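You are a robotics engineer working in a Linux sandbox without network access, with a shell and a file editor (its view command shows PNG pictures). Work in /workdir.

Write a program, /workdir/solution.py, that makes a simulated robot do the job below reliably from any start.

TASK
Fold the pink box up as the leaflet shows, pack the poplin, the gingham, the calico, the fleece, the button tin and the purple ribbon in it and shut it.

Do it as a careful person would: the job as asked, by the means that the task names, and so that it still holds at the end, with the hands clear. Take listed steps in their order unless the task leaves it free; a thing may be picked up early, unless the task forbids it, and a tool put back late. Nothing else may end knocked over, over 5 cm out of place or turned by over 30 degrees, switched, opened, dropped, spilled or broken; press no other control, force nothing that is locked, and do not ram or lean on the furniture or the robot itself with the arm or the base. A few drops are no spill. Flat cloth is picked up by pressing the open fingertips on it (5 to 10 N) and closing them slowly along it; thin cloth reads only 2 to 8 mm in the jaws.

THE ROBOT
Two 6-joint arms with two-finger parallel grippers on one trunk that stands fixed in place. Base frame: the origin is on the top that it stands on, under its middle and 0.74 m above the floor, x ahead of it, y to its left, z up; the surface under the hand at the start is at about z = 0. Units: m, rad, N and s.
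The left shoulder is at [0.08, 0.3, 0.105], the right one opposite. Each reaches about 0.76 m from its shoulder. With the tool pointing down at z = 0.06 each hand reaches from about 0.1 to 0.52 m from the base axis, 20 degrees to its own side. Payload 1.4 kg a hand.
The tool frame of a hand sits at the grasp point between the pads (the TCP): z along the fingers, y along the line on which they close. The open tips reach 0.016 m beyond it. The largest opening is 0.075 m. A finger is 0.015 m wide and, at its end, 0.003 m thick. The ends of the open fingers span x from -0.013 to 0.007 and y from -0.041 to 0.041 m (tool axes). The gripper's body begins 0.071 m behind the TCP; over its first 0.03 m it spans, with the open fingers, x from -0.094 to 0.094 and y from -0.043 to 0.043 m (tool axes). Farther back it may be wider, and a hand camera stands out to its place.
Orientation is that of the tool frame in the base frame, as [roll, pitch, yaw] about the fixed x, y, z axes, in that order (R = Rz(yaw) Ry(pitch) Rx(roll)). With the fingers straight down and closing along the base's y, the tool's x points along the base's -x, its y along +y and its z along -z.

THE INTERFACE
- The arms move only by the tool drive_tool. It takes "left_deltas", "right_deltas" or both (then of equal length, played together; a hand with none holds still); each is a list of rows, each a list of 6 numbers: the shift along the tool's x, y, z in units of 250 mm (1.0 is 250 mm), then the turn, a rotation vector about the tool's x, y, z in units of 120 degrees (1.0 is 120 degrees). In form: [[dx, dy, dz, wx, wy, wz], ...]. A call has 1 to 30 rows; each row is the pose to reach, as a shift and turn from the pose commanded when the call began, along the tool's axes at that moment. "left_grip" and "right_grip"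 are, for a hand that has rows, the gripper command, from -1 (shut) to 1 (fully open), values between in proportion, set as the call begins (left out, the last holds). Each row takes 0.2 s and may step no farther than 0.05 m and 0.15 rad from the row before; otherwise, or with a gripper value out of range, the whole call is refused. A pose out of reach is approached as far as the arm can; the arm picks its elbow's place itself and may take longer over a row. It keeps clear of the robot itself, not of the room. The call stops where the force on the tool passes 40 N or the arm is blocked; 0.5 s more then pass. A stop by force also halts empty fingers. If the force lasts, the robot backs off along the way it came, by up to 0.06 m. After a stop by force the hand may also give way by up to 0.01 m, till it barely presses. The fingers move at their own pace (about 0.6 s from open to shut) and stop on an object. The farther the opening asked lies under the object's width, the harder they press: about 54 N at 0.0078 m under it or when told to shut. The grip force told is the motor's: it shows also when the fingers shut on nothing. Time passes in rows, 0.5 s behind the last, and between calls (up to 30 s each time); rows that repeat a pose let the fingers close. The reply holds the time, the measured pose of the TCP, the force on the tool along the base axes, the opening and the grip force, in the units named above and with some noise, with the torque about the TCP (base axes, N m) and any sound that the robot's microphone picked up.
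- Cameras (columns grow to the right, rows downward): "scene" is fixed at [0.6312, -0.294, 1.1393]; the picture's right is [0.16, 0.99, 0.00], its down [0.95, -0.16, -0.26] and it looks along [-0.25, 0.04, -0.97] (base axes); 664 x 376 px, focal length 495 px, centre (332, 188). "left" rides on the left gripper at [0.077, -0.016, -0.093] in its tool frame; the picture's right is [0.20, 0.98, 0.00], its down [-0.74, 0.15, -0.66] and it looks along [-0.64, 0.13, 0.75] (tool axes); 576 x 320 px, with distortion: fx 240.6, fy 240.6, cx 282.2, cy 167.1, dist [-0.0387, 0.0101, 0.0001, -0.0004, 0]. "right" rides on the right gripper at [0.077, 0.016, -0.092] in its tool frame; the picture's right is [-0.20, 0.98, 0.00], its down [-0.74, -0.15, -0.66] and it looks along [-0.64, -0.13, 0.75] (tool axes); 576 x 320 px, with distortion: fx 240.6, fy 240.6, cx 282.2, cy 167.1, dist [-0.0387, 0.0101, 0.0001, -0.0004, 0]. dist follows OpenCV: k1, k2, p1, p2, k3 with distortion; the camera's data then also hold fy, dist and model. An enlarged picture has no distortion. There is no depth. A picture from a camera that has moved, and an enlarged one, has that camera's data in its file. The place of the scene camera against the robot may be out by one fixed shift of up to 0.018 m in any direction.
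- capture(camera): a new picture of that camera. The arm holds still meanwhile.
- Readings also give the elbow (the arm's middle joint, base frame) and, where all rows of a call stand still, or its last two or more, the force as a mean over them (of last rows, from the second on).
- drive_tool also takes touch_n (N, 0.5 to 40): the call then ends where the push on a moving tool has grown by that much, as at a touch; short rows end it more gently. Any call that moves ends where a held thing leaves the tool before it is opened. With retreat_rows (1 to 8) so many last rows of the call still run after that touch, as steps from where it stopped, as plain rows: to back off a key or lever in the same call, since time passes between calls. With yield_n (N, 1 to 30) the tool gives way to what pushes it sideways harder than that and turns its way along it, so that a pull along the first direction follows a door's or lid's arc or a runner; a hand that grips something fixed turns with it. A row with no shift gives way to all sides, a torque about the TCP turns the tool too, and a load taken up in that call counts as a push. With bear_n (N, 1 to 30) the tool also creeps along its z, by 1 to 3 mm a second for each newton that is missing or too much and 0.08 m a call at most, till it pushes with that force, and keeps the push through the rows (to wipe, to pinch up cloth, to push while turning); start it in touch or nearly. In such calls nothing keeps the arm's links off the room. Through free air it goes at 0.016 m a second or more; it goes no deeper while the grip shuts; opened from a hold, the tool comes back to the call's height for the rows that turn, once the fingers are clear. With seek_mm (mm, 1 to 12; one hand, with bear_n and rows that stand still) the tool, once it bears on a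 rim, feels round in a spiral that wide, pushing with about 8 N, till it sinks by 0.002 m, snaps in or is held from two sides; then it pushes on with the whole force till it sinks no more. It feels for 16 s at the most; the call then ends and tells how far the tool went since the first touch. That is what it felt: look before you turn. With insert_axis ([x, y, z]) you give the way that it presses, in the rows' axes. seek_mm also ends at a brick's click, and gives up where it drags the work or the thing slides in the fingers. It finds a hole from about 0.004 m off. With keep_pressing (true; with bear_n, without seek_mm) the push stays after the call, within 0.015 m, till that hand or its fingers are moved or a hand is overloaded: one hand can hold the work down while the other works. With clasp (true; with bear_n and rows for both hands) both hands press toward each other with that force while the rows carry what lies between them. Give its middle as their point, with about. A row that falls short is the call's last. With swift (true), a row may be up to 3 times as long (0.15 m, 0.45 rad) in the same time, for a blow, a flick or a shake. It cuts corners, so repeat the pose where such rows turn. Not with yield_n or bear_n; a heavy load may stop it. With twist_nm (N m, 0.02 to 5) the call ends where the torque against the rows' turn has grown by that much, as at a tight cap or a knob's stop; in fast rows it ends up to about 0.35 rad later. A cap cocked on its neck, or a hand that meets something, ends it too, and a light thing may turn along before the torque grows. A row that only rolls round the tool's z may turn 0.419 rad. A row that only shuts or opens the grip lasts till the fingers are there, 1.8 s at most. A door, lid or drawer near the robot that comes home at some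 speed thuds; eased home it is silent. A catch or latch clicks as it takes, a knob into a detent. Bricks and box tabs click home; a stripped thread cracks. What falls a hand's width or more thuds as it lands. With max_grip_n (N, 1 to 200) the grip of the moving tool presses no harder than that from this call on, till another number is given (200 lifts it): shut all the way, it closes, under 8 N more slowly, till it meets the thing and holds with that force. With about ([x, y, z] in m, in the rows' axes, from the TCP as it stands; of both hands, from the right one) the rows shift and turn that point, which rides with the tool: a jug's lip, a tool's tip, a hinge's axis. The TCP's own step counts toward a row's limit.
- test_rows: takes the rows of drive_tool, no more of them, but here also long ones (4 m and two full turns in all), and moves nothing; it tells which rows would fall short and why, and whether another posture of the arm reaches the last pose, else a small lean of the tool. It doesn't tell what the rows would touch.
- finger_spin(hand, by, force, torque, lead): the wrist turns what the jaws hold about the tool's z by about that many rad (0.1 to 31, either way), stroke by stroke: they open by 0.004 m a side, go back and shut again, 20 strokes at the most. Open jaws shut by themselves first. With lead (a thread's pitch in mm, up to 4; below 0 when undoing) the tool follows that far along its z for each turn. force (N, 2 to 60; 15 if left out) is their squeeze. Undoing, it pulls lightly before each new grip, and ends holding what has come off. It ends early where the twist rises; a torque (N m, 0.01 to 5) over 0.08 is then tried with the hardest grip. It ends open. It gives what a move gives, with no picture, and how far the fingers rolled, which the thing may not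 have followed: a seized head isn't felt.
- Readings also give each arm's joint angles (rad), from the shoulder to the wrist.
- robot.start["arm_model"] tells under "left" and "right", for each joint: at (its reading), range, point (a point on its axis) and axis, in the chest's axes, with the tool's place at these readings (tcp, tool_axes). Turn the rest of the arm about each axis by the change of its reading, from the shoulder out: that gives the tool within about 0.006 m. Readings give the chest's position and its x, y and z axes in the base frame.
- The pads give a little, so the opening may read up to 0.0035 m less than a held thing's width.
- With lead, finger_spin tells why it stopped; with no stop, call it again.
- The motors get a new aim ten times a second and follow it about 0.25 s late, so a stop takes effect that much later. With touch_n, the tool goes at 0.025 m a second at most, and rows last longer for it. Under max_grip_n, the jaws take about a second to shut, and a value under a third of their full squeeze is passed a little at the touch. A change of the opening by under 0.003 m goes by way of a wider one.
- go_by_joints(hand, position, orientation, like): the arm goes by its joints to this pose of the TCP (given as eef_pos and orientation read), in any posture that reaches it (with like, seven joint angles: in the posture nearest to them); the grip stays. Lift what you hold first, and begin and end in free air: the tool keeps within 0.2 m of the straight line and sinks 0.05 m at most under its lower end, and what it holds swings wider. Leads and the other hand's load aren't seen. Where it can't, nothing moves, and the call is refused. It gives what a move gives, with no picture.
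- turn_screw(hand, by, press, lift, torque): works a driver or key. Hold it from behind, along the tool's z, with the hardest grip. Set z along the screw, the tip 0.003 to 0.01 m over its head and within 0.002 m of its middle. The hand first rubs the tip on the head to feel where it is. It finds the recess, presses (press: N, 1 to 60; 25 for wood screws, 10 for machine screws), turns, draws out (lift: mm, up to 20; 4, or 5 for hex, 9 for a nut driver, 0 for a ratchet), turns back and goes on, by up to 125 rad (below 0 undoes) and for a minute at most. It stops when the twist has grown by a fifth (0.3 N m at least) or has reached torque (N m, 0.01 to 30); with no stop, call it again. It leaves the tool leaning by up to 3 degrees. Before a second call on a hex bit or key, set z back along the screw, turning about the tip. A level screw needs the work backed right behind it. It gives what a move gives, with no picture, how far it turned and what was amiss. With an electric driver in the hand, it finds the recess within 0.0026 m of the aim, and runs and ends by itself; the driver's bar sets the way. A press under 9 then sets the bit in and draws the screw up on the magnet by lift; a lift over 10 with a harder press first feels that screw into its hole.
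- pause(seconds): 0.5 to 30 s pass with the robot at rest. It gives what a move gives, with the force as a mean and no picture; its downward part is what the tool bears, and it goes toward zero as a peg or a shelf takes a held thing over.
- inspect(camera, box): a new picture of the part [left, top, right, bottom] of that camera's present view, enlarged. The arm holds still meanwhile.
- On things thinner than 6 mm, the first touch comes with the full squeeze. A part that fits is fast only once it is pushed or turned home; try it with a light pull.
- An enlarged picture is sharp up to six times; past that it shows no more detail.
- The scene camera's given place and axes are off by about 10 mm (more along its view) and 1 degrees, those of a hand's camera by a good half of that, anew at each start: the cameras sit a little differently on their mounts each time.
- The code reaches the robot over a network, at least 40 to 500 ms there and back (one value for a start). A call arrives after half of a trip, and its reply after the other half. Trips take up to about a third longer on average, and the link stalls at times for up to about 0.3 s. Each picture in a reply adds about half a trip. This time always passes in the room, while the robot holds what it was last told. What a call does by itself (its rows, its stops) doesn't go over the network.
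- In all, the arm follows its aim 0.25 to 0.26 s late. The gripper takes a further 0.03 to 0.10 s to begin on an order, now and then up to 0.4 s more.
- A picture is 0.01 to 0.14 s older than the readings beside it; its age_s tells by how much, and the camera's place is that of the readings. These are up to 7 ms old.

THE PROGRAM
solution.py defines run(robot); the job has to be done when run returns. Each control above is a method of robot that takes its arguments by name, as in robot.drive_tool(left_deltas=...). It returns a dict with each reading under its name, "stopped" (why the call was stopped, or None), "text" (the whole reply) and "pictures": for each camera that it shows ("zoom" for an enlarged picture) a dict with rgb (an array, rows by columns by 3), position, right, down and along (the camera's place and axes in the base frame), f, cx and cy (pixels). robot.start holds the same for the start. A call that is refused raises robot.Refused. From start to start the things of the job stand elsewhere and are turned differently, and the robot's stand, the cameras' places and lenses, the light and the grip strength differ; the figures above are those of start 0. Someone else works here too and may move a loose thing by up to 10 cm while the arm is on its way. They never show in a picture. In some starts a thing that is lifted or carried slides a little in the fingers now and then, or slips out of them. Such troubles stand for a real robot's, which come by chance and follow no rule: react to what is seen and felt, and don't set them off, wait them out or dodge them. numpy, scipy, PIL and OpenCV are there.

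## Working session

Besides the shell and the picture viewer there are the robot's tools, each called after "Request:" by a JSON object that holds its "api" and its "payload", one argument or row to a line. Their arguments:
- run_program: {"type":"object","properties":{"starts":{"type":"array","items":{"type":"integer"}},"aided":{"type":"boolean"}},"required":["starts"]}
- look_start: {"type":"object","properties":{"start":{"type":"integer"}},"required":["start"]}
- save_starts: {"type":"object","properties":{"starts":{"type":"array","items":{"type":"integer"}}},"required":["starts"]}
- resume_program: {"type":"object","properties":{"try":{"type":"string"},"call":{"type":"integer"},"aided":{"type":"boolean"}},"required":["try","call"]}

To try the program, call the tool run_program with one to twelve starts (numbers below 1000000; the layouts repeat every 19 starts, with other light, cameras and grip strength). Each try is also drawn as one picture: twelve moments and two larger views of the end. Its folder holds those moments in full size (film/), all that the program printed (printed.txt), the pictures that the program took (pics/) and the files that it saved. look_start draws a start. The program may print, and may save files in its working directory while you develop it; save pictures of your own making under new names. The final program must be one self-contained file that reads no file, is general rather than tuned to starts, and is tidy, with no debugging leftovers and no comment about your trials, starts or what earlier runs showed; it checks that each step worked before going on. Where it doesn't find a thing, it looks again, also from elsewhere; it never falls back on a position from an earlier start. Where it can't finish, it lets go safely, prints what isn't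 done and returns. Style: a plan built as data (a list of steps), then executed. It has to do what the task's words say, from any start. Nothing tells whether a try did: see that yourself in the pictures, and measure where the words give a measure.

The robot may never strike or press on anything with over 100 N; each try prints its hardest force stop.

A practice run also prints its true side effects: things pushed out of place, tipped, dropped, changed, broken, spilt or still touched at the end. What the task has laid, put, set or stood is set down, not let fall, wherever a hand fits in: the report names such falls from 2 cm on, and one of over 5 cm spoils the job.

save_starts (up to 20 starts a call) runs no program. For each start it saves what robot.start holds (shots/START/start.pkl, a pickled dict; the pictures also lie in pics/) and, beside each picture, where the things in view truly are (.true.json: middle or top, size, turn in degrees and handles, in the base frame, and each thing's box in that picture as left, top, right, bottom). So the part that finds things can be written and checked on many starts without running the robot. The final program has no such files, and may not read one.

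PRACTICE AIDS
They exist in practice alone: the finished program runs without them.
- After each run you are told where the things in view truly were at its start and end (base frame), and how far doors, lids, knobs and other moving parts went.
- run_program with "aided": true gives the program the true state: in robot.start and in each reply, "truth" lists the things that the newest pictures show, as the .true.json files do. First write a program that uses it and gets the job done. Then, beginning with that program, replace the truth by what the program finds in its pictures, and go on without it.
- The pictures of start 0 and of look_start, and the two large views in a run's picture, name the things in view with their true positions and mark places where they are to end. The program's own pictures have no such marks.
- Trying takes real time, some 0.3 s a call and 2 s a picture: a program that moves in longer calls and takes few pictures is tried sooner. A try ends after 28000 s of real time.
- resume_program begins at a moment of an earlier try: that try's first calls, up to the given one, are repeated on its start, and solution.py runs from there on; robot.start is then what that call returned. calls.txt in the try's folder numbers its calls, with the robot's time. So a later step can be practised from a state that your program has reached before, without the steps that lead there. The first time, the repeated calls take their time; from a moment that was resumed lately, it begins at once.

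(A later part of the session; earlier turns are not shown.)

```bash
cd /workdir && cat src/g_folding.py src/h_shutting.py src/k_plan.py
```

```text
# ---------------------------------------------------------------- ways to move and fold the box
# Each planner yields the ways in which a hand could do a thing, the most wanted first.

MIDDLE_SPOTS, ANY_SPIN = mm((0, 50, 3), (0, -10, 3), (-50, 20, 3)), range(-90, 270, 45)
CORNER_SPOTS, LENGTHWISE = mm((-112, 184, 3), (112, 184, 3), (-118, -55, 3), (118, -55, 3)), (0, 180)
ROLLED = {"front wall": 90, "wall top": 85, "inner wall": 95}
UNROLLED = {"front wall": 52, "wall top": 57, "inner wall": 50}     # how the wall springs back if it does not lock
EASY = 0.08                                                         # rad between a joint and its end
LEANS = (0, 5, -5, 10, -10, 15, -15, 20, -20, 25, -25, 30, -30, 35, -35, 40, -40)


@dataclass
class Pinch:
    """Come with open jaws, shut them at work[0], do the work, dwell, come back, let go and leave."""
    approach: list
    work: list
    back: list
    retreat: list
    result: Box
    gap: float = 24
    dwell: float = 0

    def __iter__(self):
        return iter(self.approach + self.work + self.back)


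@dataclass
class Strokes:
    """Poses that a hand takes one by one, each with an opening of the jaws."""
    steps: list

    def __iter__(self):
        return (T for T, _ in self.steps)


def ease(arm, way):
    return min(arm.slack(T) for T in way)


def easiest(arm, ways):
    """The first way that the arm follows with ease, or else the one that suits it best."""
    best, most = None, 0.01
    for way in ways:
        slack = ease(arm, way)
        if slack > EASY:
            return way
        if slack > most:
            best, most = way, slack
    if best is None:
        raise Failed(f"the work is out of the {arm.side} arm's reach")
    return best


def set_by(angle):
    """Where a crease comes to rest after it has been bent to an angle."""
    return 0.7 * (angle - 24)


def moved_along(box, T, *shift):
    return pose(box.T[:3, :3] @ mm(*shift)) @ T


def on_panel(box, name, along, depth, lean, flip):
    """The hand with a panel between its pads, the tips depth mm from the crease and along mm along it."""
    panel = PANELS[name]
    R = axes_along(-panel.way, flip * panel.axis) @ rot(-Y * lean)
    return box.frames()[name] @ tip_at(panel.crease + (along * panel.axis + depth * panel.way) * MM, R)


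def on_ear(box, name, height, lean, flip):
    """The hand from above with an upright ear between its pads, the tips height mm over the floor."""
    ear = PANELS[name]
    side = PANELS[ear.parent]
    R = axes_along(-side.way - ear.way * np.tan(lean * DEG), -flip * ear.way)
    return box.frames()[name] @ tip_at(vec(side.crease[0], *ear.crease[1:]) + (side.way * height + ear.way * 37) * MM, R)


def swivel(box, spot, angle):
    """The flat blank's way as a spot of it is dragged round: friction makes it turn about a point beyond its middle."""
    lever = (spot - BALANCE) * LEVEL
    pivot = BALANCE - lever * (0.125 / norm(lever)) ** 2
    return [box.T @ turned(pivot, Z * a) for a in np.linspace(0, angle, 6)]


def slides(arm, way, spots, spins, force=8):
    """Press the open fingertips on a spot of the flat blank, and lead it along a way."""
    for spot, spin, lean in itertools.product(spots, spins, (0, 8)):
        poses = [T @ tip_at(spot, rot(Z * spin) @ DOWN @ rot(-Y * lean)) for T in way]
        poses = [between(poses[0], T, 1.2) for T in poses]      # the card trails behind the fingertips
        pulls = [0.45 * unit(B[:3, 3] - A[:3, 3]) for A, B in zip(poses, poses[1:])]
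        yield ([raised(poses[0], height) for height in (40, 10, 5)]
               + [arm.pressing(poses[0], -Z * force * share) for share in (0, 0.5, 1)]
               + [arm.pressing(T, (pull - Z) * force) for T, pull in zip(poses, pulls[:1] + pulls)]
               + [poses[-1], raised(poses[-1], 40)])


def side_lifts(arm, box, name, top=118):
    """Fork a flat side where it hangs over the table's edge, and bend it up."""
    s = PANELS[name].axis[1]
    for lean in range(10, 50, 2):
        def at(angle, depth, lift=1):
            return raised(on_panel(box.changed({name: angle}), name, -40 * s, depth, lean, s), lift)

        yield Pinch([at(40, 28, 30), at(40, 28, 0), at(40, 3, 0)], [at(a, 15) for a in np.linspace(40, top, 9)],
                    [at(a, 15) for a in np.linspace(top, 70, 5)], [at(70, 55)],
                    box.changed({name: set_by(top)}), gap=OPEN, dwell=3)


def carries(arm, box, way):
    """Take the box by a side wall, and lead it along a way just above the table."""
    lid, gap = box.rim(["lid", "flap", *WINGS]), 30 if box.angles["back wall"] < 10 else 24
    for lean, name, flip in itertools.product(LEANS, ("left side", "right side"), (1, -1)):
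        held = box.changed({name: min(box.angles[name], 86)})

        def at(T, depth=16):
            return on_panel(held.at(T), name, 0, depth, lean, flip)

        if min(hand_clearance(at(way[0], depth), lid, gap) for depth in (16, 38, 60)) > 5 * MM:
            yield Pinch([at(way[0], 60), at(way[0])], [at(way[0])] + [raised(at(T), 5) for T in way],
                        [at(way[-1])], [at(way[-1], 60)], box.at(way[-1]), gap=gap)


def side_folds(arm, box, name, top=152):
    """Fold a raised side far over, so that it springs back upright, with its ears a little splayed."""
    start = box.angles[name]
    result = box.changed({name: 88, **{ear: -16 for ear, panel in PANELS.items() if panel.parent == name}})
    for lean in LEANS:
        def at(angle, depth=19):
            return on_panel(box.changed({name: angle}), name, 0, depth, lean, PANELS[name].axis[1])

        yield Pinch([at(start, 55), at(start)], [arm.pressing(at(a), -Z) for a in np.linspace(start, top, 10)],
                    [at(a) for a in np.linspace(top, 92, 6)], [at(92, 55)], result, gap=30, dwell=15)


def ear_folds(arm, box, name, top=150):
    """Turn an ear far in: lifted over the edge of the wall under it, then pressing the box down so that it stays."""
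    start, side = box.angles[name], PANELS[name].parent
    for lean, flip in ((0, 1), (15, -1), (10, -1), (0, -1), (10, 1), (-10, 1), (-10, -1)):
        def at(angle, height=15, lift=0):
            return on_ear(box.changed({name: angle, side: 87}).tipped(name, -lift), name, height, lean, flip)

        def bearing(angle):
            return arm.pressing(at(angle, lift=3), -Z * np.interp(angle, (30, 90), (0, 3)))

        yield Pinch([at(start, 55), at(start)], [at(start)] + [bearing(a) for a in np.linspace(start, top, 13)],
                    [bearing(a) for a in np.linspace(top, 98, 7)[1:]] + [at(95)], [at(95, 55)],
                    box.changed({name: 89}), gap=24 if start < 30 else 44, dwell=10)


def front_wall_bends(arm, box, top=62):
    """Tip the box over its flat front wall, which then stands off the table."""
    def at(angle, height=12):
        held = box.changed({"left front ear": 90, "left side": 88}).tipped("front wall", angle)
        return on_ear(held, "left front ear", height, 10, -1)

    yield Pinch([at(0, 55), at(0)], [arm.pressing(at(a), -Z * min(3, a / 8)) for a in (0, 5, 25, 45, top)],
                [at(a) for a in (40, 25, 10, 0)], [at(0, 55)], box.changed({"front wall": set_by(top)}), dwell=12)


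def front_wall_folds(arm, box, top=91):
    start = box.angles["front wall"]
    for lean in (10, 15, 20):
        def at(angle, depth=27):
            return on_panel(box.changed({"front wall": angle}), "front wall", 0, depth, lean, -1)

        steep = at(max(start + 2, 29))[:3, :3]
        approach = [tip_at(apply(at(*place), TIP), steep) for place in ((start, 105), (start, 50), (start + 2, 27))]
        yield Pinch(approach, approach[-1:] + [arm.pressing(at(a), -Z * 1.5) for a in np.linspace(max(start, 40), top, 5)],
                    [at(a) for a in (80, 65, 52)], [at(52, 105)], box.changed({"front wall": set_by(top)}), dwell=20)


def wall_top_folds(arm, box, top=84):
    wall, start = box.angles["front wall"], box.angles["wall top"]

    def at(wall, angle, depth=2):
        return on_panel(box.changed({"front wall": wall, "wall top": angle}), "wall top", 0, depth, 10, -1)

    work = [arm.pressing(at(62, a), -Z * 3) for a in np.linspace(start, top, 4)[1:]]
    yield Pinch([at(wall, start, 60), at(wall, start)], [at(wall, start)] + work, [at(wall, top / 2)],
                [at(wall, top / 2, 60)], box.changed({"wall top": set_by(top)}), dwell=1)


def rolls(arm, box):
    """With the jaws astride the front wall, one finger pushes its end down into the tray and draws it near."""
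    def hand(angle):
        return on_panel(box.changed({"front wall": angle}), "front wall", 0, 0, 5, -1)[:3, :3]

    def push(wall, top, inner, slant, force, place, finger):
        frame = box.changed({"front wall": wall, "wall top": top, "inner wall": inner}).frames()["inner wall"]
        return arm.pressing(tip_at(apply(frame, place), hand(slant), finger), -force * Z, finger), 50

    def draw(y, z, gap, force):
        return arm.pressing(tip_at(apply(box.T, mm(0, y, z)), hand(90), mm(0, -gap / 2, 16)), -Z * force), gap

    wall, top = box.angles["front wall"], box.angles["wall top"]
    end, face = mm(0, -154, 0), mm(0, -144, 0)
    back, heel, tip = mm(0, -31, 6), mm(0, -28, 16), mm(0, -25, 16)
    over = [push(*row) for row in (
        (wall, top, 0, 130, 2, end, back), (wall - 2, 56, 3, 130, 3.5, end, back), (58, 68, 5, 130, 4.5, end, back),
        (78, 66, 5, 130, 4.5, end, back), (92, 66, 5, 120, 4.5, face, heel), (92, 76, 8, 110, 5, face, heel),
        (90, 90, 10, 95, 6, face, tip), (90, 90, 25, 90, 7, face, tip))]
    near = [draw(*row) for row in ((-40, 20, 38, 7), (-44, 17, 31, 7), (-50, 13, 23, 7), (-50, 10, 23, 0))]
    yield Strokes([(raised(over[0][0], 22), 50)] + over + near)


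def straddles(arm, box):
    """Come astride the rolled front wall from above."""
    for lean, flip in itertools.product(LEANS, (-1, 1)):
        T = moved_along(box, on_panel(box, "front wall", 0, 9, 5 + lean, flip), 0, 4, 0)
        yield Strokes([(raised(T, 50), 30), (T, 30)])


def presses(arm, point, force, jaws):
    """Come from above, and push down on a point with the fingertips, the jaws' line along a direction."""
    for lean, flip in itertools.product(LEANS, (1, -1)):
        T = tip_at(point, axes_along(-Z, flip * np.cross(jaws, Z)) @ rot(Y * lean), mm(-3, 0, 16))
        yield [raised(T, 30), arm.pressing(T, -Z * 2), arm.pressing(T, -Z * force), T, raised(T, 30)]


def back_wall_bends(arm, box, top=78):
    """Tip the tray over the flat back wall, which then stands off the table with the lid."""
    for flip in (-1, 1):
        def at(angle, depth=15):
            return on_panel(box.changed({"right side": 86}).tipped("back wall", angle), "right side", -20, depth, 15 * flip, flip)

        yield Pinch([at(0, 55), at(0)], [arm.pressing(at(a), -Z * min(2, a / 10)) for a in np.linspace(0, top, 14)],
                    [at(a) for a in np.linspace(top, 0, 14)], [at(0, 55)],
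                    box.changed({"back wall": set_by(top)}), gap=30, dwell=10)


def lid_edge_folds(arm, box, name, top, dwell):
    """Fold the flap, with the lid laid on the table for it, or a wing, where it is."""
    start, end = box.angles[name], set_by(top) + 2
    hand, lowered = (start, box.lid_angle) if name == "flap" else (max(start, 33), 0)
    for lean, flip in itertools.product(LEANS, (1, -1)):
        def at(angle, t=0, depth=19):
            return on_panel(box.changed({name: angle}).tipped("back wall", lowered * min(t, 1)), name, 0, depth, lean, flip)

        grasp = at(hand, 0, 19 - 31.5 * (1 - np.cos((hand - start) * DEG)))
        yield Pinch([at(hand, 0, 55), grasp], [grasp] + [at(hand + (top - hand) * t, 1.3 * t) for t in np.linspace(0, 1, 10)],
                    [at(top + (end - top) * min(1, 1.3 * t), 1 - t) for t in np.linspace(0, 1, 6)], [at(end, 0, 55)],
                    box.changed({name: set_by(top)}), gap=42, dwell=dwell)


# ---------------------------------------------------------------- ways to shut the lid

# The lid's angle, how far from the lid's middle the inner fingertip stands on it (mm),
# the slant of the jaws' line against the lid, and the outer finger's push on the wing (N).
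ASTRIDE = (143, 54, 25)
SQUEEZE_ROWS = ((141, 54, 25, 0), (140, 46, 25, 0.8), (135, 43, 28, 1.3), (132, 37.6, 31, 1.8), (131, 31, 33, 2.2),
                (131, 25.5, 33, 2.5), (134, 25, 33, 2.5))
LOWERING_ROWS = ((141, 26, 33, 2.3), (150, 27, 33, 2), (158, 32, 33, 1.6))
# The lid's angle, the opening of the jaws (mm), the hand's lean, and its push down and to the front (N).
FLAP_ROWS = ((158, 56, 12, 2, 0), (161, 45, 15, 2, -0.3), (163, 39, 19, 2, -0.6), (165, 33, 23, 2, -0.6),
             (168, 33, 25, 2.2, -0.6), (171, 33, 25, 2.2, -0.3), (173, 39, 12, 2.2, 0), (176, 45, 0, 2.2, 0),
             (180, 45, -3, 2.5, 0))
TUCKED = {"back wall": 88, "lid": 65, "left wing": 87, "right wing": 87}
SPRUNG_OPEN = {"back wall": 50, "lid": 28, "left wing": 50, "right wing": 50}


@dataclass
class Cage:
    """How one hand comes astride a wing, presses it in, lowers the lid and leaves."""
    lean: float
    flip: int
    approach: list
    aims: list
    squeeze: list
    lowering: list
    retreat: list

    def __iter__(self):
        return iter(self.approach + self.squeeze + self.lowering)


def lid_frame(box, angle, wall):
    return box.changed({"back wall": wall, "lid": angle - wall}).frames()["lid"]


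def astride(box, lid, s, slant, lean, flip):
    """The orientation of a hand astride a wing, and the corner of the inner fingertip that meets the lid."""
    jaws = flip * lid[:3, :3] @ vec(-s * np.cos(slant * DEG), 0, -np.sin(slant * DEG))
    across = unit(np.cross(jaws, box.T[:3, :3] @ rot(X * lean) @ -Z))
    return np.c_[across, jaws, np.cross(across, jaws)], mm(7 if across @ lid[:3, 2] > 0 else -13, flip * OPEN / 2, 16)


def holds(arm, box):
    """Bear on the front wall with the fingers' slanting edges, clear of the lid's way and of the other arm."""
    cramped = np.interp(box.T[1, 3], (-0.265, -0.22), (1, 0))
    for lean, aside in itertools.product((30, 35, 40, 45), vec(10, 8, 5, 0) + 9 * cramped):
        R = rot(X * lean) @ rot(-aside * vec(0, 0.75, 0.66)) @ axes_along(-Z, Y)
        T = box.T @ tip_at(mm(-62 - 2 * cramped, -65, 42.5), R, mm(-13, 0, 9))
        yield [T @ pose(mm(0, 0, -40)), T, arm.pressing(T, -Z * 5)]


def cages(arm, box):
    s = -1 if arm.side == "left" else 1
    for lean, flip in itertools.product((0, 10, 20), (-1, 1)):
        def at(angle, x, slant):
            lid = lid_frame(box, angle, 88)
            return tip_at(apply(lid, mm(s * x, 212, 0)), *astride(box, lid, s, slant, lean, flip))

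        def pushing(rows):
            return [arm.pressing(at(*row), box.T[:3, :3] @ vec(-s * push, -0.3, -0.3), mm(0, -flip * OPEN / 2, 8))
                    for *row, push in rows]

        approach = [moved_along(box, at(*ASTRIDE), s * out, 0, up) for out, up in ((18, 25), (18, 2), (0, 0))]
        retreat = [moved_along(box, at(157, 47, 28), s * out, 0, up) for out, up in ((0, 0), (5, 40), (100, 40))]
        yield Cage(lean, flip, approach, [at(*row[:3]) for row in SQUEEZE_ROWS], pushing(SQUEEZE_ROWS),
                   pushing(LOWERING_ROWS), [arm.within_reach(T) for T in retreat])


def swings(arm, box):
    """Hook the inner finger behind the lid's far edge, and draw the lid over till the hand stands astride it."""
    start, cage = box.lid_angle, easiest(arm, cages(arm, box))

    def frame(angle):
        return lid_frame(box, angle, min(88, box.angles["back wall"] + 0.55 * (angle - start)))

    for first_lean in range(0, 50, 5):
        def at(angle):
            lid, lean = frame(angle), np.interp(angle, (110, 138), (first_lean, cage.lean))
            R, corner = astride(box, frame(138), 1, 28, lean, cage.flip)
            on_top = np.clip((angle - lean - 85) / 30, 0, 1)
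            point = (1 - on_top) * (apply(lid, mm(68, 244, 0)) + R @ TIP) + on_top * apply(lid, mm(63.5, 212, 0))
            return arm.pressing(tip_at(point, R, corner), lid[:3, 2] * 0.7 * min(1, abs(angle - start) / 60))

        yield ([moved_along(box, at(start), 0, 20, up) for up in (55, 0)]
               + [at(angle) for angle in np.linspace(start, 135, 13)]
               + [arm.pressing(cage.approach[-1], -2 * Z - 0.8 * box.T[:3, 1])])


def flap_tucks(arm, box):
    """One fingertip bears on the lid while the jaws shut, so that the other draws the flap in."""
    for tilt, spin in itertools.product((0, 5, -5, 10, -10), (0, 180)):
        def at(angle, gap, lean, force, pull=0):
            R = box.T[:3, :3] @ rot(X * lean) @ rot(Z * spin) @ DOWN @ rot(Y * tilt)
            rear = mm(0, np.sign(R[:, 1] @ box.T[:3, 1]) * gap / 2, 16)
            T = tip_at(apply(lid_frame(box, angle, 90), mm(0, 211, 0)), R, rear)
            return arm.pressing(T, -Z * force - box.T[:3, 1] * pull, rear), gap

        (first, wide), (last, narrow) = at(box.lid_angle, *FLAP_ROWS[0][1:3], 0), at(*FLAP_ROWS[-1][:3], 0)
        yield Strokes([(raised(first, 45), wide), (first, wide)] + [at(*row) for row in FLAP_ROWS]
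                      + [at(*FLAP_ROWS[-1][:3], 7, 1.5), (last, narrow), (raised(last, 45), narrow)])


# ---------------------------------------------------------------- the plan

# Where the box has to lie for the arms to reach their work: x, y, its turn, and any extra leeway.
AT_EDGE = "half over the table's edge"
FOR_SIDES = (0.41, -0.33, 90)
FOR_FRONT = (0.35, -0.39, 185)
FOR_BACK_EARS = (0.38, -0.33, 150)
FOR_BACK_WALL = (0.421, -0.308, 138)
BETWEEN_ARMS = (0.305, -0.17, 273)
FOR_PACKING = (*BETWEEN_ARMS, 2)

# What is to be done, where the box lies for it, the step that does it, and that step's arguments.
PLAN = [
    ("find the blank", None, Job.calibrate),
    ("lift the left side", AT_EDGE, Job.fold, "left side", 45, side_lifts, "left side"),
    ("lift the right side", AT_EDGE, Job.fold, "right side", 45, side_lifts, "right side"),
    ("fold the left side up", FOR_SIDES, Job.fold, "left side", 80, side_folds, "left side"),
    ("fold the right side up", FOR_SIDES, Job.fold, "right side", 80, side_folds, "right side"),
    ("turn the right front ear in", FOR_FRONT, Job.turn_ear, "right front ear"),
    ("turn the left front ear in", FOR_FRONT, Job.turn_ear, "left front ear"),
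    ("lift the front wall", FOR_FRONT, Job.fold, "front wall", 15, front_wall_bends),
    ("fold the front wall up", FOR_FRONT, Job.fold, "front wall", 38, front_wall_folds),
    ("bend the front wall over", FOR_FRONT, Job.fold, "wall top", 20, wall_top_folds),
    ("roll the front wall in", FOR_FRONT, Job.roll),
    ("turn the right back ear in", FOR_BACK_EARS, Job.turn_ear, "right back ear"),
    ("turn the left back ear in", FOR_BACK_EARS, Job.turn_ear, "left back ear"),
    ("raise the back wall", FOR_BACK_WALL, Job.fold, "back wall", 28, back_wall_bends),
    ("fold the flap", FOR_BACK_WALL, Job.fold, "flap", 78, lid_edge_folds, "flap", 150, 15),
    ("fold the right wing", BETWEEN_ARMS, Job.fold, "right wing", 38, lid_edge_folds, "right wing", 97, 1),
    ("fold the left wing", BETWEEN_ARMS, Job.fold, "left wing", 38, lid_edge_folds, "left wing", 97, 1),
    ("pack the poplin", FOR_PACKING, Job.pack, "poplin"),
    ("pack the gingham", FOR_PACKING, Job.pack, "gingham"),
    ("pack the calico", FOR_PACKING, Job.pack, "calico"),
    ("pack the fleece", FOR_PACKING, Job.pack, "fleece"),
    ("pack the button tin", FOR_PACKING, Job.pack, "button tin"),
    ("pack the purple ribbon", FOR_PACKING, Job.pack, "purple ribbon"),
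    ("tuck the lid's wings in", BETWEEN_ARMS, Job.tuck_wings),
    ("shut the lid", None, Job.shut),
]
ATTEMPTS = 6


def carry_out(job, place, action, *arguments):
    """Do one step of the plan; after a failure, let go, look at what there is now and try again."""
    for attempt in range(ATTEMPTS):
        try:
            if attempt:
                job.recover()
            if place is AT_EDGE:
                job.slide_to_edge()
            elif place:
                job.bring(*place)
            return action(job, *arguments)
        except Failed:
            if attempt == ATTEMPTS - 1:
                raise


def run(robot):
    job = Job(robot)
    for number, (title, *step) in enumerate(PLAN):
        try:
            carry_out(job, *step)
        except Failed as failure:
            print(f"Could not {title}: {failure}.")
            print("Not done:", "; ".join(step[0] for step in PLAN[number:]))
            break
    else:
        print("The box is folded, packed and shut.")
    try:
        job.withdraw()
    except Failed as failure:
        print(f"The hands could not be parked: {failure}.")
```

```bash
cd /workdir && sed -n 1,290p src/j_job.py
```

```text
# ---------------------------------------------------------------- the job

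SURE, LIKELY = 0.65, 0.45       # shares of the box's outline that the pictures confirm
ALIKE, FAINTLY = 0.33, 0.25     # how much like itself a thing has to look: anywhere, and where it is expected


def viewpoints(arm, target, above=80):
    """Poses from which the hand's camera looks at a point, from different sides."""
    for back, spin in itertools.product((0.1, 0.17, 0.04), (0, 45, -45, 90, -90)):
        R = arm.facing(target, 5, spin)
        T = arm.within_reach(pose(target * LEVEL + back * unit(R[:, 0] * LEVEL) + Z * max(125, above + 16) * MM, R))
        if arm.slack(T) > 0.03 and apply(T, HAND_HULL)[:, 0].min() > min(0.16, target[0] - 0.07):
            yield T


class Job:
    """The steps of the work. Each looks at what is there, can be tried again, and checks its effect."""

    def __init__(self, robot):
        self.body = Body(robot)
        self.left, self.right = self.body.arms
        self.table = Table(self.right.foot)
        self.things = things_to_pack()
        self.box = None
        self.instead = None     # how the box may be instead, if the work since it was last seen has gone otherwise
        self.doubt = {}         # by how many degrees the creases that were worked since then may be off
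        self.glimpse = pose()   # where the box seemed to be when a hand last came to it

    # ---- getting about

    @property
    def headroom(self):
        """The height (mm) above which a hand is clear of the box, however its creases have come to rest."""
        if not self.box:
            return 50
        boxes = [self.box.changed({name: self.box.angles[name] + k * spread for name, spread in self.doubt.items()})
                 for k in (-2, -1, 0, 1)]
        return max(25, *(box.rim()[:, 2].max() / MM for box in boxes + [self.instead])) + 25

    def other(self, arm):
        return self.left if arm is self.right else self.right

    def travel(self, arm, T, **options):
        self.body.travel(arm, T, self.headroom, **options)

    def park(self, arm):
        """Take an arm aside; if it does not get there, the other one, which may be in its way, goes first."""
        for mover in (arm, self.other(arm), arm):
            if not arm.parked:
                with contextlib.suppress(Failed):
                    self.body.travel(mover, mover.parking, max(self.headroom, 90))
        if not arm.parked:
            raise Failed(f"the {arm.side} arm is blocked")

    def let_go(self):
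        """Open the jaws a little, and draw the hands straight back as far as they go."""
        for arm in self.body.arms:
            if not arm.parked and apply(arm.goal, TIP)[2] < self.headroom * MM:
                self.body.relax(arm)
                with contextlib.suppress(Failed):
                    self.body.brush(arm, arm.now, min(OPEN, arm.gap + 20), rest=3, max_grip_n=200)
                    self.body.move(arm, [arm.within_reach(raised(arm.goal @ pose(mm(0, 0, -45)), 5))], step=15)

    def withdraw(self):
        self.let_go()
        for arm in self.body.arms:
            self.park(arm)

    def recover(self):
        self.let_go()
        if self.box:
            self.doubt = {name: 25 for name in self.doubt}
            self.look()

    # ---- looking

    def view(self, arm, T):
        self.travel(arm, T, gap=OPEN)
        return self.body.picture(arm)

    def calibrate(self):
        """Find the flat blank, fit the arms and the cameras to what they see of it, and map the table round it."""
        body, left, right = self.body, self.left, self.right
        for arm in body.arms:
            arm.adopt(*arm.nominal)
            self.park(arm)
        hint = find_blank([body.picture()])
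        tours = {right: [self.view(right, P) for P in calibration_poses(right, hint, 12)]}
        T = fit_arm_and_blank(right, tours[right], hint)
        self.park(right)
        tours[left] = [self.view(left, P) for P in calibration_poses(left, T, 10)]
        fit_arm(left, tours[left], T)
        self.park(left)
        scene = body.picture()
        place_camera(scene, T, (1, 0.3), (6, 4, 4), (25, 1.5))
        points = (vec(0.28, -0.62, 0), vec(0.48, -0.5, 0), vec(0.48, -0.15, 0), vec(0.28, -0.03, 0), T[:3, 3])
        views = [self.view(right, P) for point in points for P in itertools.islice(viewpoints(right, point, 130), 1)]
        blank, share = Box(T).fitted(views[-1:], {}, 20)
        if share < LIKELY or (apart(blank.T, T) > vec(7 * MM, 2)).any():
            raise Failed("the blank has been moved")
        for arm, pictures in tours.items():
            for picture in pictures:
                picture.camera = arm.true_pose(picture.joints) @ arm.mount
        body.scene_camera = scene.camera
        self.box = self.instead = Box(T)
        self.table.update(tours[right] + tours[left] + views + [scene, body.picture()], self.box)

    def look(self, least=LIKELY):
        """Find the box again, and how far the creases in doubt are folded; what is surprising, from more sides."""
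        self.park(self.left)
        if self.box.angles["back wall"] > 10:
            self.doubt = {"back wall": 4, **self.doubt}
        views, box, share = [], None, 0
        for T in itertools.islice(viewpoints(self.right, self.box.T[:3, 3], self.headroom), 3):
            views.append(self.view(self.right, T))
            pictures = [self.body.picture()] + views
            box, share = self.box.fitted(pictures, self.doubt, 20)
            if share < SURE:
                guesses = [self.box, self.instead, self.box.searched(pictures[:2]), self.instead.searched(pictures[:2])]
                box, share = max((guess.fitted(pictures, self.doubt, 20) for guess in guesses), key=lambda fit: fit[1])
            if share >= SURE and all(abs(box.angles[name] - self.box.angles[name]) < 12 for name in self.doubt):
                break
        if share < least:
            raise Failed("the box is not to be seen as it should be")
        self.box, self.instead, self.doubt = box, box, {}

    def check_box(self, picture, leeway=1):
        """Make sure that the box has not moved while a hand was on its way; a small offset seen twice is the view's."""
        box, share = self.box.fitted([self.body.picture(), picture], {}, 15)
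        if (apart(box.T, self.glimpse) < vec(3 * MM, 1)).all():
            leeway = 2.5
        self.glimpse = box.T
        if (apart(box.T, self.box.T) > vec(7 * MM, 3) * leeway).any() or share < LIKELY / 2:
            raise Failed("the box has moved")

    def come_to_box(self, arm, T, gap):
        self.travel(arm, T, gap=gap)
        self.check_box(self.body.picture(arm))

    def expect(self, name, least):
        if self.box.angles[name] < least:
            self.doubt = {name: 15}
            raise Failed(f"the {name} stands at {self.box.angles[name]:.0f} degrees")

    # ---- moving the box

    def slide(self, way, spots=MIDDLE_SPOTS, spins=ANY_SPIN):
        arm = self.right
        poses = easiest(arm, slides(arm, way, spots, spins))
        self.come_to_box(arm, poses[0], OPEN)
        self.body.move(arm, poses[:-2], step=15, turn=5, rest=1)
        self.body.move(arm, poses[-2:])
        self.box = self.box.at(way[-1])
        self.look()

    def turn_blank(self, angle):
        """Shift the flat blank to where there is room for it, and turn it by a corner."""
        def option(spot):
            way = swivel(self.box, spot, angle)
            shift, cost = self.table.clearing(map(Box, way), [apply(T, spot) for T in way])
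            ways = slides(self.right, [shift @ T for T in way], [spot], LENGTHWISE)
            return cost + 5 * max(0, 0.15 - max(ease(self.right, poses) for poses in ways)), shift, spot

        for allowance in (0.012, 0.025, 0.025, np.inf):
            _, shift, spot = min(map(option, CORNER_SPOTS), key=lambda entry: entry[0])
            if norm(shift[:3, 3]) < allowance:
                return self.slide(swivel(self.box, spot, angle), [spot], LENGTHWISE)
            self.slide([self.box.T, shift @ self.box.T])

    def slide_to_edge(self):
        """Slide the flat blank till its front half hangs over the table's edge."""
        goal = self.table.clear_place(self.box.at(flat(self.table.edge, -0.33, 90)))
        for _ in range(16):
            miss, turn = (goal - self.box.T)[:3, 3], wrap(90 - yaw_of(self.box.T))
            if abs(turn) > (7 if norm(miss) < 0.06 else 4):
                self.turn_blank(np.clip(turn, -40, 40))
            elif abs(miss[0]) > 0.008 or abs(miss[1]) > 0.025:
                self.slide(self.table.way(self.box, pose(miss) @ self.box.T))
            else:
                return
        raise Failed("the blank does not follow the fingertips")

    def pinch(self, arm, plan):
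        body = self.body
        self.come_to_box(arm, plan.approach[0], plan.gap)
        body.move(arm, plan.approach[1:], step=15, rest=1)
        body.move(arm, plan.work[:1], gap=0, rest=4)
        if not 0.8 < arm.gap < 5:
            raise Failed("the jaws have missed the card")
        self.instead = plan.result
        self.doubt = {name: 15 for name, angle in plan.result.angles.items() if angle != self.box.angles[name]}
        body.move(arm, plan.work[1:], step=25, turn=6, rest=1)
        if plan.dwell:
            body.wait(plan.dwell)
        if arm.gap < 0.8:
            raise Failed("the card has slipped from the jaws")
        self.box = plan.result
        body.move(arm, plan.back, step=25, rest=1)
        body.grip(arm, 22)
        body.move(arm, [arm.within_reach(T) for T in plan.retreat])

    def carry(self, goal):
        way = self.table.way(self.box, goal, share=1 / (apart(self.box.T, goal)[1] // 72 + 1))
        self.pinch(self.right, easiest(self.right, carries(self.right, self.box, way)))
        self.look()

    def bring(self, x, y, yaw, leeway=1):
        """Carry the box to where the arms can do the next thing, unless it lies about there."""
        for _ in range(4):
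            goal = self.table.clear_place(self.box.at(flat(x, y, yaw)))
            if (apart(self.box.T, goal) < vec(0.02, 6) * leeway).all():
                return
            self.carry(goal)
        raise Failed("the box does not go where it is carried")

    def plan(self, *works):
        """The easiest way for each work: an arm, a planner and its arguments. If need be, the box is carried within reach."""
        def ways(T):
            return [easiest(arm, planner(arm, self.box.at(T), *arguments)) for arm, planner, *arguments in works]

        def suits(T, least):
            with contextlib.suppress(Failed):
                return all(ease(work[0], way) > least for work, way in zip(works, ways(T)))

        if self.box.angles["right side"] > 45 and not suits(self.box.T, 0.03):
            steps = sorted(itertools.product((0, 1, -1), (0, 1, -1), (0, 1, -1, 2, -2)), key=norm)
            places = (self.table.clear_place(self.box.at(self.box.T @ flat(*vec(*step) * (0.03, 0.03, 6)))) for step in steps)
            for goal in itertools.islice((T for T in places if suits(T, EASY)), 1):
                self.carry(goal)
        return ways(self.box.T)

    # ---- folding

    def fold(self, name, least, planner, *arguments):
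        """Fold a crease so far that it comes to rest at the least angle or more."""
        arm = self.left if name == "left wing" else self.right
        if self.box.angles[name] < least:
            plan, = self.plan((arm, planner, *arguments))
            self.park(self.other(arm))
            self.pinch(arm, plan)
            self.look()
            self.limit(name, plan.result.angles[name] + 9)
        self.expect(name, least)

    def limit(self, name, most):
        """Whatever the pictures suggest, a crease rests no farther in than the fold can have left it."""
        self.box = self.instead = self.box.changed({name: min(self.box.angles[name], most)})

    def turn_ear(self, name):
        """An ear hardly shows against the box, but it falls short by most of what the box has turned along with it."""
        lay = self.box.T
        self.fold(name, 75, ear_folds, name)
        self.limit(name, 89 - 0.7 * apart(lay, self.box.T)[1])
        self.expect(name, 75)

    def follow(self, arm, strokes, step, most_lag=np.inf):
        self.come_to_box(arm, *strokes[0])
        for T, gap in strokes[1:]:
            self.body.brush(arm, T, gap, step=step, turn=4, rest=1)
            if norm(arm.lag(T)) > most_lag:
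                raise Failed("the hand is stuck on the card")

    def roll(self):
        """Roll the front wall over the ears, and lock its tabs in their slots."""
        arm = self.right
        rolled = {**ROLLED, **dict.fromkeys(("left side", "right side", "left front ear", "right front ear"), 90)}
        curled = self.box.angles["inner wall"] > 30
        self.expect("front wall", 78 if curled else 0)
        strokes, = self.plan((arm, straddles if curled else rolls))
        self.follow(arm, strokes.steps, step=8)
        self.box = self.box.changed(rolled)
        self.instead, self.doubt = self.box.changed(UNROLLED), {"front wall": 10}
        self.squeeze_wall(strokes.steps[-1][0])
        self.look()
        self.expect("front wall", 78)
        self.seat_wall()

    def squeeze_wall(self, T):
        """A hard squeeze brings the tabs over their slots; as it eases, the pads slide down and draw the tabs in."""
        arm, body = self.right, self.body
        if arm.lag(T)[2] > 15:
            raise Failed("the fingers have not come down astride the front wall")
        for force in (10, 13, 16):
            if arm.lag(T)[2] > 2.5:
                body.brush(arm, arm.pressing(T, -Z * force), 23, step=8, rest=1)
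        for gaps in ((0, 7, 8), (0, 7, 8), (0, 7, 8, 9), (0, 7, 8, 9), (0, 7, 8, 9)):
            body.brush(arm, T, None, step=8, rest=2)
            body.brush(arm, T, 0, rest=8)
            if arm.gap < 6:
                raise Failed("the front wall does not lie round the ears")
```

```bash
cd /workdir && sed -n 290,520p src/j_job.py
```

```text
                raise Failed("the front wall does not lie round the ears")
            drawn = arm.pressing(raised(T, max(0, arm.lag(T)[2] - 3)), -Z * 20)
            with contextlib.suppress(Failed):
                for gap in gaps:
                    body.brush(arm, drawn, gap, step=6, rest=6)
                    if body.clicks >= 2:
                        break
            body.brush(arm, arm.now, None, step=12, rest=1)
            body.brush(arm, arm.goal, 14, rest=5)
            if arm.squeeze < 1.2 and body.clicks >= 2:
                break
        body.grip(arm, 22 if arm.squeeze < 1.2 else OPEN)
        body.move(arm, [raised(T, 50)], step=15)

    def seat_wall(self):
        """Press the rolled wall down till its tabs click and its top lies level."""
        arm, body = self.right, self.body
        above, *down, touch, clear = easiest(arm, presses(arm, apply(self.box.T, mm(0, -66, 42)), 22, self.box.T[:3, 0]))
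        self.come_to_box(arm, above, OPEN)
        body.settle(arm, above)
        body.move(arm, down, step=6, rest=1)
        body.wait(6)
        borne = abs(arm.lag(touch)[2]) < 10
        body.move(arm, [touch, clear], step=10)
        if not borne or body.clicks < 2:
            self.instead, self.doubt = self.box.changed(UNROLLED), {"front wall": 10}
            raise Failed("the front wall's tabs have not clicked home")
        self.look()

    # ---- packing

    def bearing(self, thing, picture, point):
        """The height of what a thing lies on: the box's floor or a cloth in it, the bare mat, or else the board."""
        local = apply(inv(self.box.T), point) / MM
        if (abs(local[:2]) < (100, 70)).all():
            under = [other.slot for other in self.things if other.slot and not other.round and other is not thing]
            return max([3] + [z + 16 for x, _, z in under if abs(x - local[0]) < 25]) * MM
        pixels = picture.project(np.array([point * LEVEL + rot(Z * a) @ mm(48, 0, 0) for a in range(0, 360, 10)]))[0]
        mat, lit = (sample(np.float32(mask), pixels).sum() for mask in (picture.mat, picture.rgb.max(2) > 100))
        return 0 if mat > 0.65 * lit else BOARD

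    def sight(self, thing, picture, middle, reach, least=FAINTLY):
        """Note where a thing lies, if the picture shows it within reach of a point."""
        T, likeness = thing.seen_in(picture, middle, reach)
        if likeness > least / 2:
            T, likeness = thing.seen_in(picture, vec(*T[:2, 3], self.bearing(thing, picture, T[:3, 3])), 0.025)
        on_cloth = any(other.found and not other.round and norm((other.T - T)[:2, 3]) < 0.036 for other in self.things)
        thing.found = likeness > least * (1.35 if thing.round and on_cloth else 1) and T[0, 3] < self.table.edge
        if thing.found:
            thing.T = T

    def views_of(self, point, first, count):
        """Pictures of a point on the table, taken by a hand from different sides."""
        arm = self.left if point[1] > -0.05 else self.right
        for T in itertools.islice(viewpoints(arm, point, self.headroom), first, first + count):
            self.park(self.other(arm))
            yield self.view(arm, T)

    def find_things(self):
        """Look for the things whose place isn't known: where they were last, then all over the table."""
        def search(last):
            for picture in [] if last is None else self.views_of(last[:3, 3], 0, 3):
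                yield picture, vec(*last[:2, 3], BOARD), 0.11, FAINTLY
            for view, y, x in itertools.product((0, 1, 2), (0.1, 0.23, -0.03, -0.17), (0.36, 0.24)):
                for picture in self.views_of(vec(x, y, 0), view, 1):
                    yield picture, vec(x, y, BOARD), 0.15, FAINTLY if view == 2 else ALIKE

        views = search(next((thing.T for thing in self.things if not thing.found), None))
        while missing := [thing for thing in self.things if not thing.found]:
            view = next(views, None)
            if not view:
                raise Failed(f"the {missing[0].name} is nowhere to be seen")
            for thing in missing:
                self.sight(thing, *view)

    def ways_to_take(self, arm, thing, goal):
        rim = self.box.rim()
        others = np.vstack([other.rim() for other in self.things if other.name != thing.name])
        return transfers(arm, thing, goal, rim[rim[:, 2] > 0.03], others)

    def carrier(self, thing, goal):
        """The arm that takes a thing to a goal with the least lean of its hand, and that lean: 90 if neither can."""
        leans = [(arm, next((abs(way.lean) for way in self.ways_to_take(arm, thing, goal) if ease(arm, way) > EASY), 90))
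                 for arm in (self.right, self.left)]
        return min(leans, key=lambda pair: pair[1])

    def in_box(self, slot):
        return self.box.T @ pose(mm(*slot), rot(Z * 90))

    def pick(self, arm, thing, goal):
        """Take hold of a thing where the hand's own camera sees it from right above."""
        body, expected = self.body, thing.T
        self.park(self.other(arm))
        picture = self.view(arm, easiest(arm, self.ways_to_take(arm, thing, goal)).carry[0])
        self.sight(thing, picture, expected[:3, 3], 0.11)
        if not thing.found or apart(expected, thing.T)[0] > 0.03:
            raise Failed(f"the {thing.name} is not where it was seen")
        plan = easiest(arm, self.ways_to_take(arm, thing, goal))
        self.travel(arm, plan.carry[0], gap=plan.gap, rest=1)
        body.settle(arm, plan.carry[0])
        thing.found = False
        body.move(arm, [plan.grasp], step=12, rest=1)
        if arm.lag(plan.grasp)[2] > 10:
            raise Failed(f"the fingers do not get down beside the {thing.name}")
        body.settle(arm, plan.grasp, 3, tries=1)
        body.grip(arm, 0, max_grip_n=25)
        if not 36 < arm.gap < 48:
            raise Failed(f"the jaws have missed the {thing.name}")
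        return plan

    def set_down(self, arm, T, above):
        self.body.move(arm, [T], step=10, rest=1)
        self.body.grip(arm, 51, max_grip_n=200)
        self.body.move(arm, [above], step=15)

    def transfer(self, arm, thing, goal):
        """Carry a thing to a goal, or put it back if the box has moved meanwhile."""
        body = self.body
        plan = self.pick(arm, thing, goal)
        over = plan.carry[-1]
        try:
            body.move(arm, plan.carry[:1], step=15, rest=1)
            body.move(arm, plan.carry[1:], step=25, rest=1)
            body.settle(arm, over, 2)
            self.check_box(body.picture(arm))
            self.set_down(arm, plan.place, over)
        except Slipped:
            thing.T = arm.now @ inv(plan.place) @ goal
            raise
        except Failed:
            body.move(arm, [raised(arm.goal, (over - arm.goal)[2, 3] / MM), plan.carry[0]], step=25, rest=1)
            self.set_down(arm, plan.grasp, plan.carry[0])
            raise
        thing.T = goal
        body.grip(arm, OPEN)
        for picture in itertools.chain([body.picture(arm)], self.views_of(goal[:3, 3], 0, 2)):
            self.sight(thing, picture, goal[:3, 3], 0.06)
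            if thing.found and apart(goal, thing.T)[0] < 0.014:
                return
        raise Failed(f"the {thing.name} does not lie where it was put")

    def pass_on(self, thing, goal):
        """Put a thing on the bare mat, at a place from which a hand can take it on to a goal."""
        places = [flat(x, y, yaw) for x in np.arange(0.2, 0.42, 0.04) for y in np.arange(-0.1, 0.2, 0.04) for yaw in (0, 60, 120)]
        for place in sorted(places, key=lambda place: apart(place, goal)[0]):
            others = np.vstack([self.box.rim()] + [other.T[:3, 3] for other in self.things])
            if min(self.table.room_at(place[None, :3, 3])[0] + 0.025, norm((others - place[:3, 3]) * LEVEL).min()) > 0.07:
                arm, lean = self.carrier(thing, place)
                if lean < 90 and self.carrier(replace(thing, T=place), goal)[1] < 30:
                    return self.transfer(arm, thing, place)
        raise Failed(f"the {thing.name} is out of reach")

    def pack(self, name):
        thing = next(thing for thing in self.things if thing.name == name)
        self.find_things()
        lean = functools.cache(lambda i, slot: self.carrier(self.things[i], self.in_box(slot))[1])
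        rest = range(self.things.index(thing), len(self.things))
        slot = min(layouts(self.things), key=lambda slots: sum(lean(i, slots[i]) ** 2 for i in rest))[rest[0]]
        goal = self.in_box(slot)
        if lean(rest[0], slot) == 90:
            self.pass_on(thing, goal)
        self.transfer(self.carrier(thing, goal)[0], thing, goal)
        thing.T, thing.slot = goal, slot

    # ---- shutting the lid

    def swing_lid(self, swing, hold, astride):
        """The left hand holds the tray down while the right one brings the lid over it."""
        body, left, right = self.body, self.left, self.right
        self.come_to_box(right, swing[0], OPEN)
        self.come_to_box(left, hold[0], 50)
        body.move(left, hold[1:], step=12, rest=1)
        self.box = self.box.changed({"back wall": 88, "lid": 53})
        self.instead, self.doubt = self.box.changed(SPRUNG_OPEN), {"back wall": 12, "lid": 20, **dict.fromkeys(WINGS, 15)}
        body.move(right, swing[1:], step=12, rest=1)
        body.settle(right, astride, 2.5)
        body.move(left, [hold[1], hold[0], moved_along(self.box, hold[0], -130, 0, 10)], step=25)

    def tuck_wings(self):
        """With the jaws astride the lid's side edges, the hands press the wings in and lower the lid."""
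        body, left, right = self.body, self.left, self.right
        if self.box.lid_angle > 135:
            return
        self.box = self.instead = self.box.changed(dict.fromkeys(WINGS, 50))
        self.doubt = {"back wall": 8, "lid": 3, **dict.fromkeys(WINGS, 12)}
        self.look()
        for name in WINGS:
            self.fold(name, 35, lid_edge_folds, name, 97, 1)
        *cage, swing, hold = self.plan((left, cages), (right, cages), (right, swings), (left, holds))
        self.swing_lid(swing, hold, cage[1].approach[-1])
        above, *down = cage[0].approach
        way = thin_out(left.goal, left.swing_to(left.goal, moved_along(self.box, above, -80, 0, 0)))
        body.move(left, way + [above], gap=OPEN, step=30)
        self.check_box(body.picture(left), 2)
        body.settle(left, above)
        body.move(left, down, step=10)
        for row, aims in zip(zip(cage[0].squeeze, cage[1].squeeze), zip(cage[0].aims, cage[1].aims)):
            body.move_together(body.arms, [row], step=5, turn=2, rest=1)
            for arm, T in zip(body.arms, aims):
                arm.correct(T, 0.5)
        body.move_together(body.arms, zip(cage[0].lowering, cage[1].lowering), step=5, turn=2, rest=1)
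        body.move_together(body.arms, zip(cage[0].retreat, cage[1].retreat), step=10)
        self.box = self.box.changed(TUCKED)
        self.look()
        self.expect("lid", 135 - self.box.angles["back wall"])

    def shut(self):
        """Draw the flap in behind the front wall, and press the lid home."""
        arm, body = self.right, self.body
        self.tuck_wings()
        *tuck, (pressed, _), (home, _), (above, _) = easiest(arm, flap_tucks(arm, self.box)).steps
        self.instead, self.doubt = self.box.changed(SPRUNG_OPEN), {"back wall": 5, "lid": 12}
        self.follow(arm, tuck, step=5, most_lag=25)
        if arm.lag(home)[2] > 8:
            raise Failed("the lid does not go down")
        body.move(arm, [pressed], step=6, rest=1)
        body.wait(20)
        body.move(arm, [home, above], step=10)
        self.box = self.box.changed(dict.fromkeys(("back wall", "lid", "flap"), 90))
        self.look(SURE)
        self.expect("back wall", 84)
        self.expect("lid", 176 - self.box.angles["back wall"])
```

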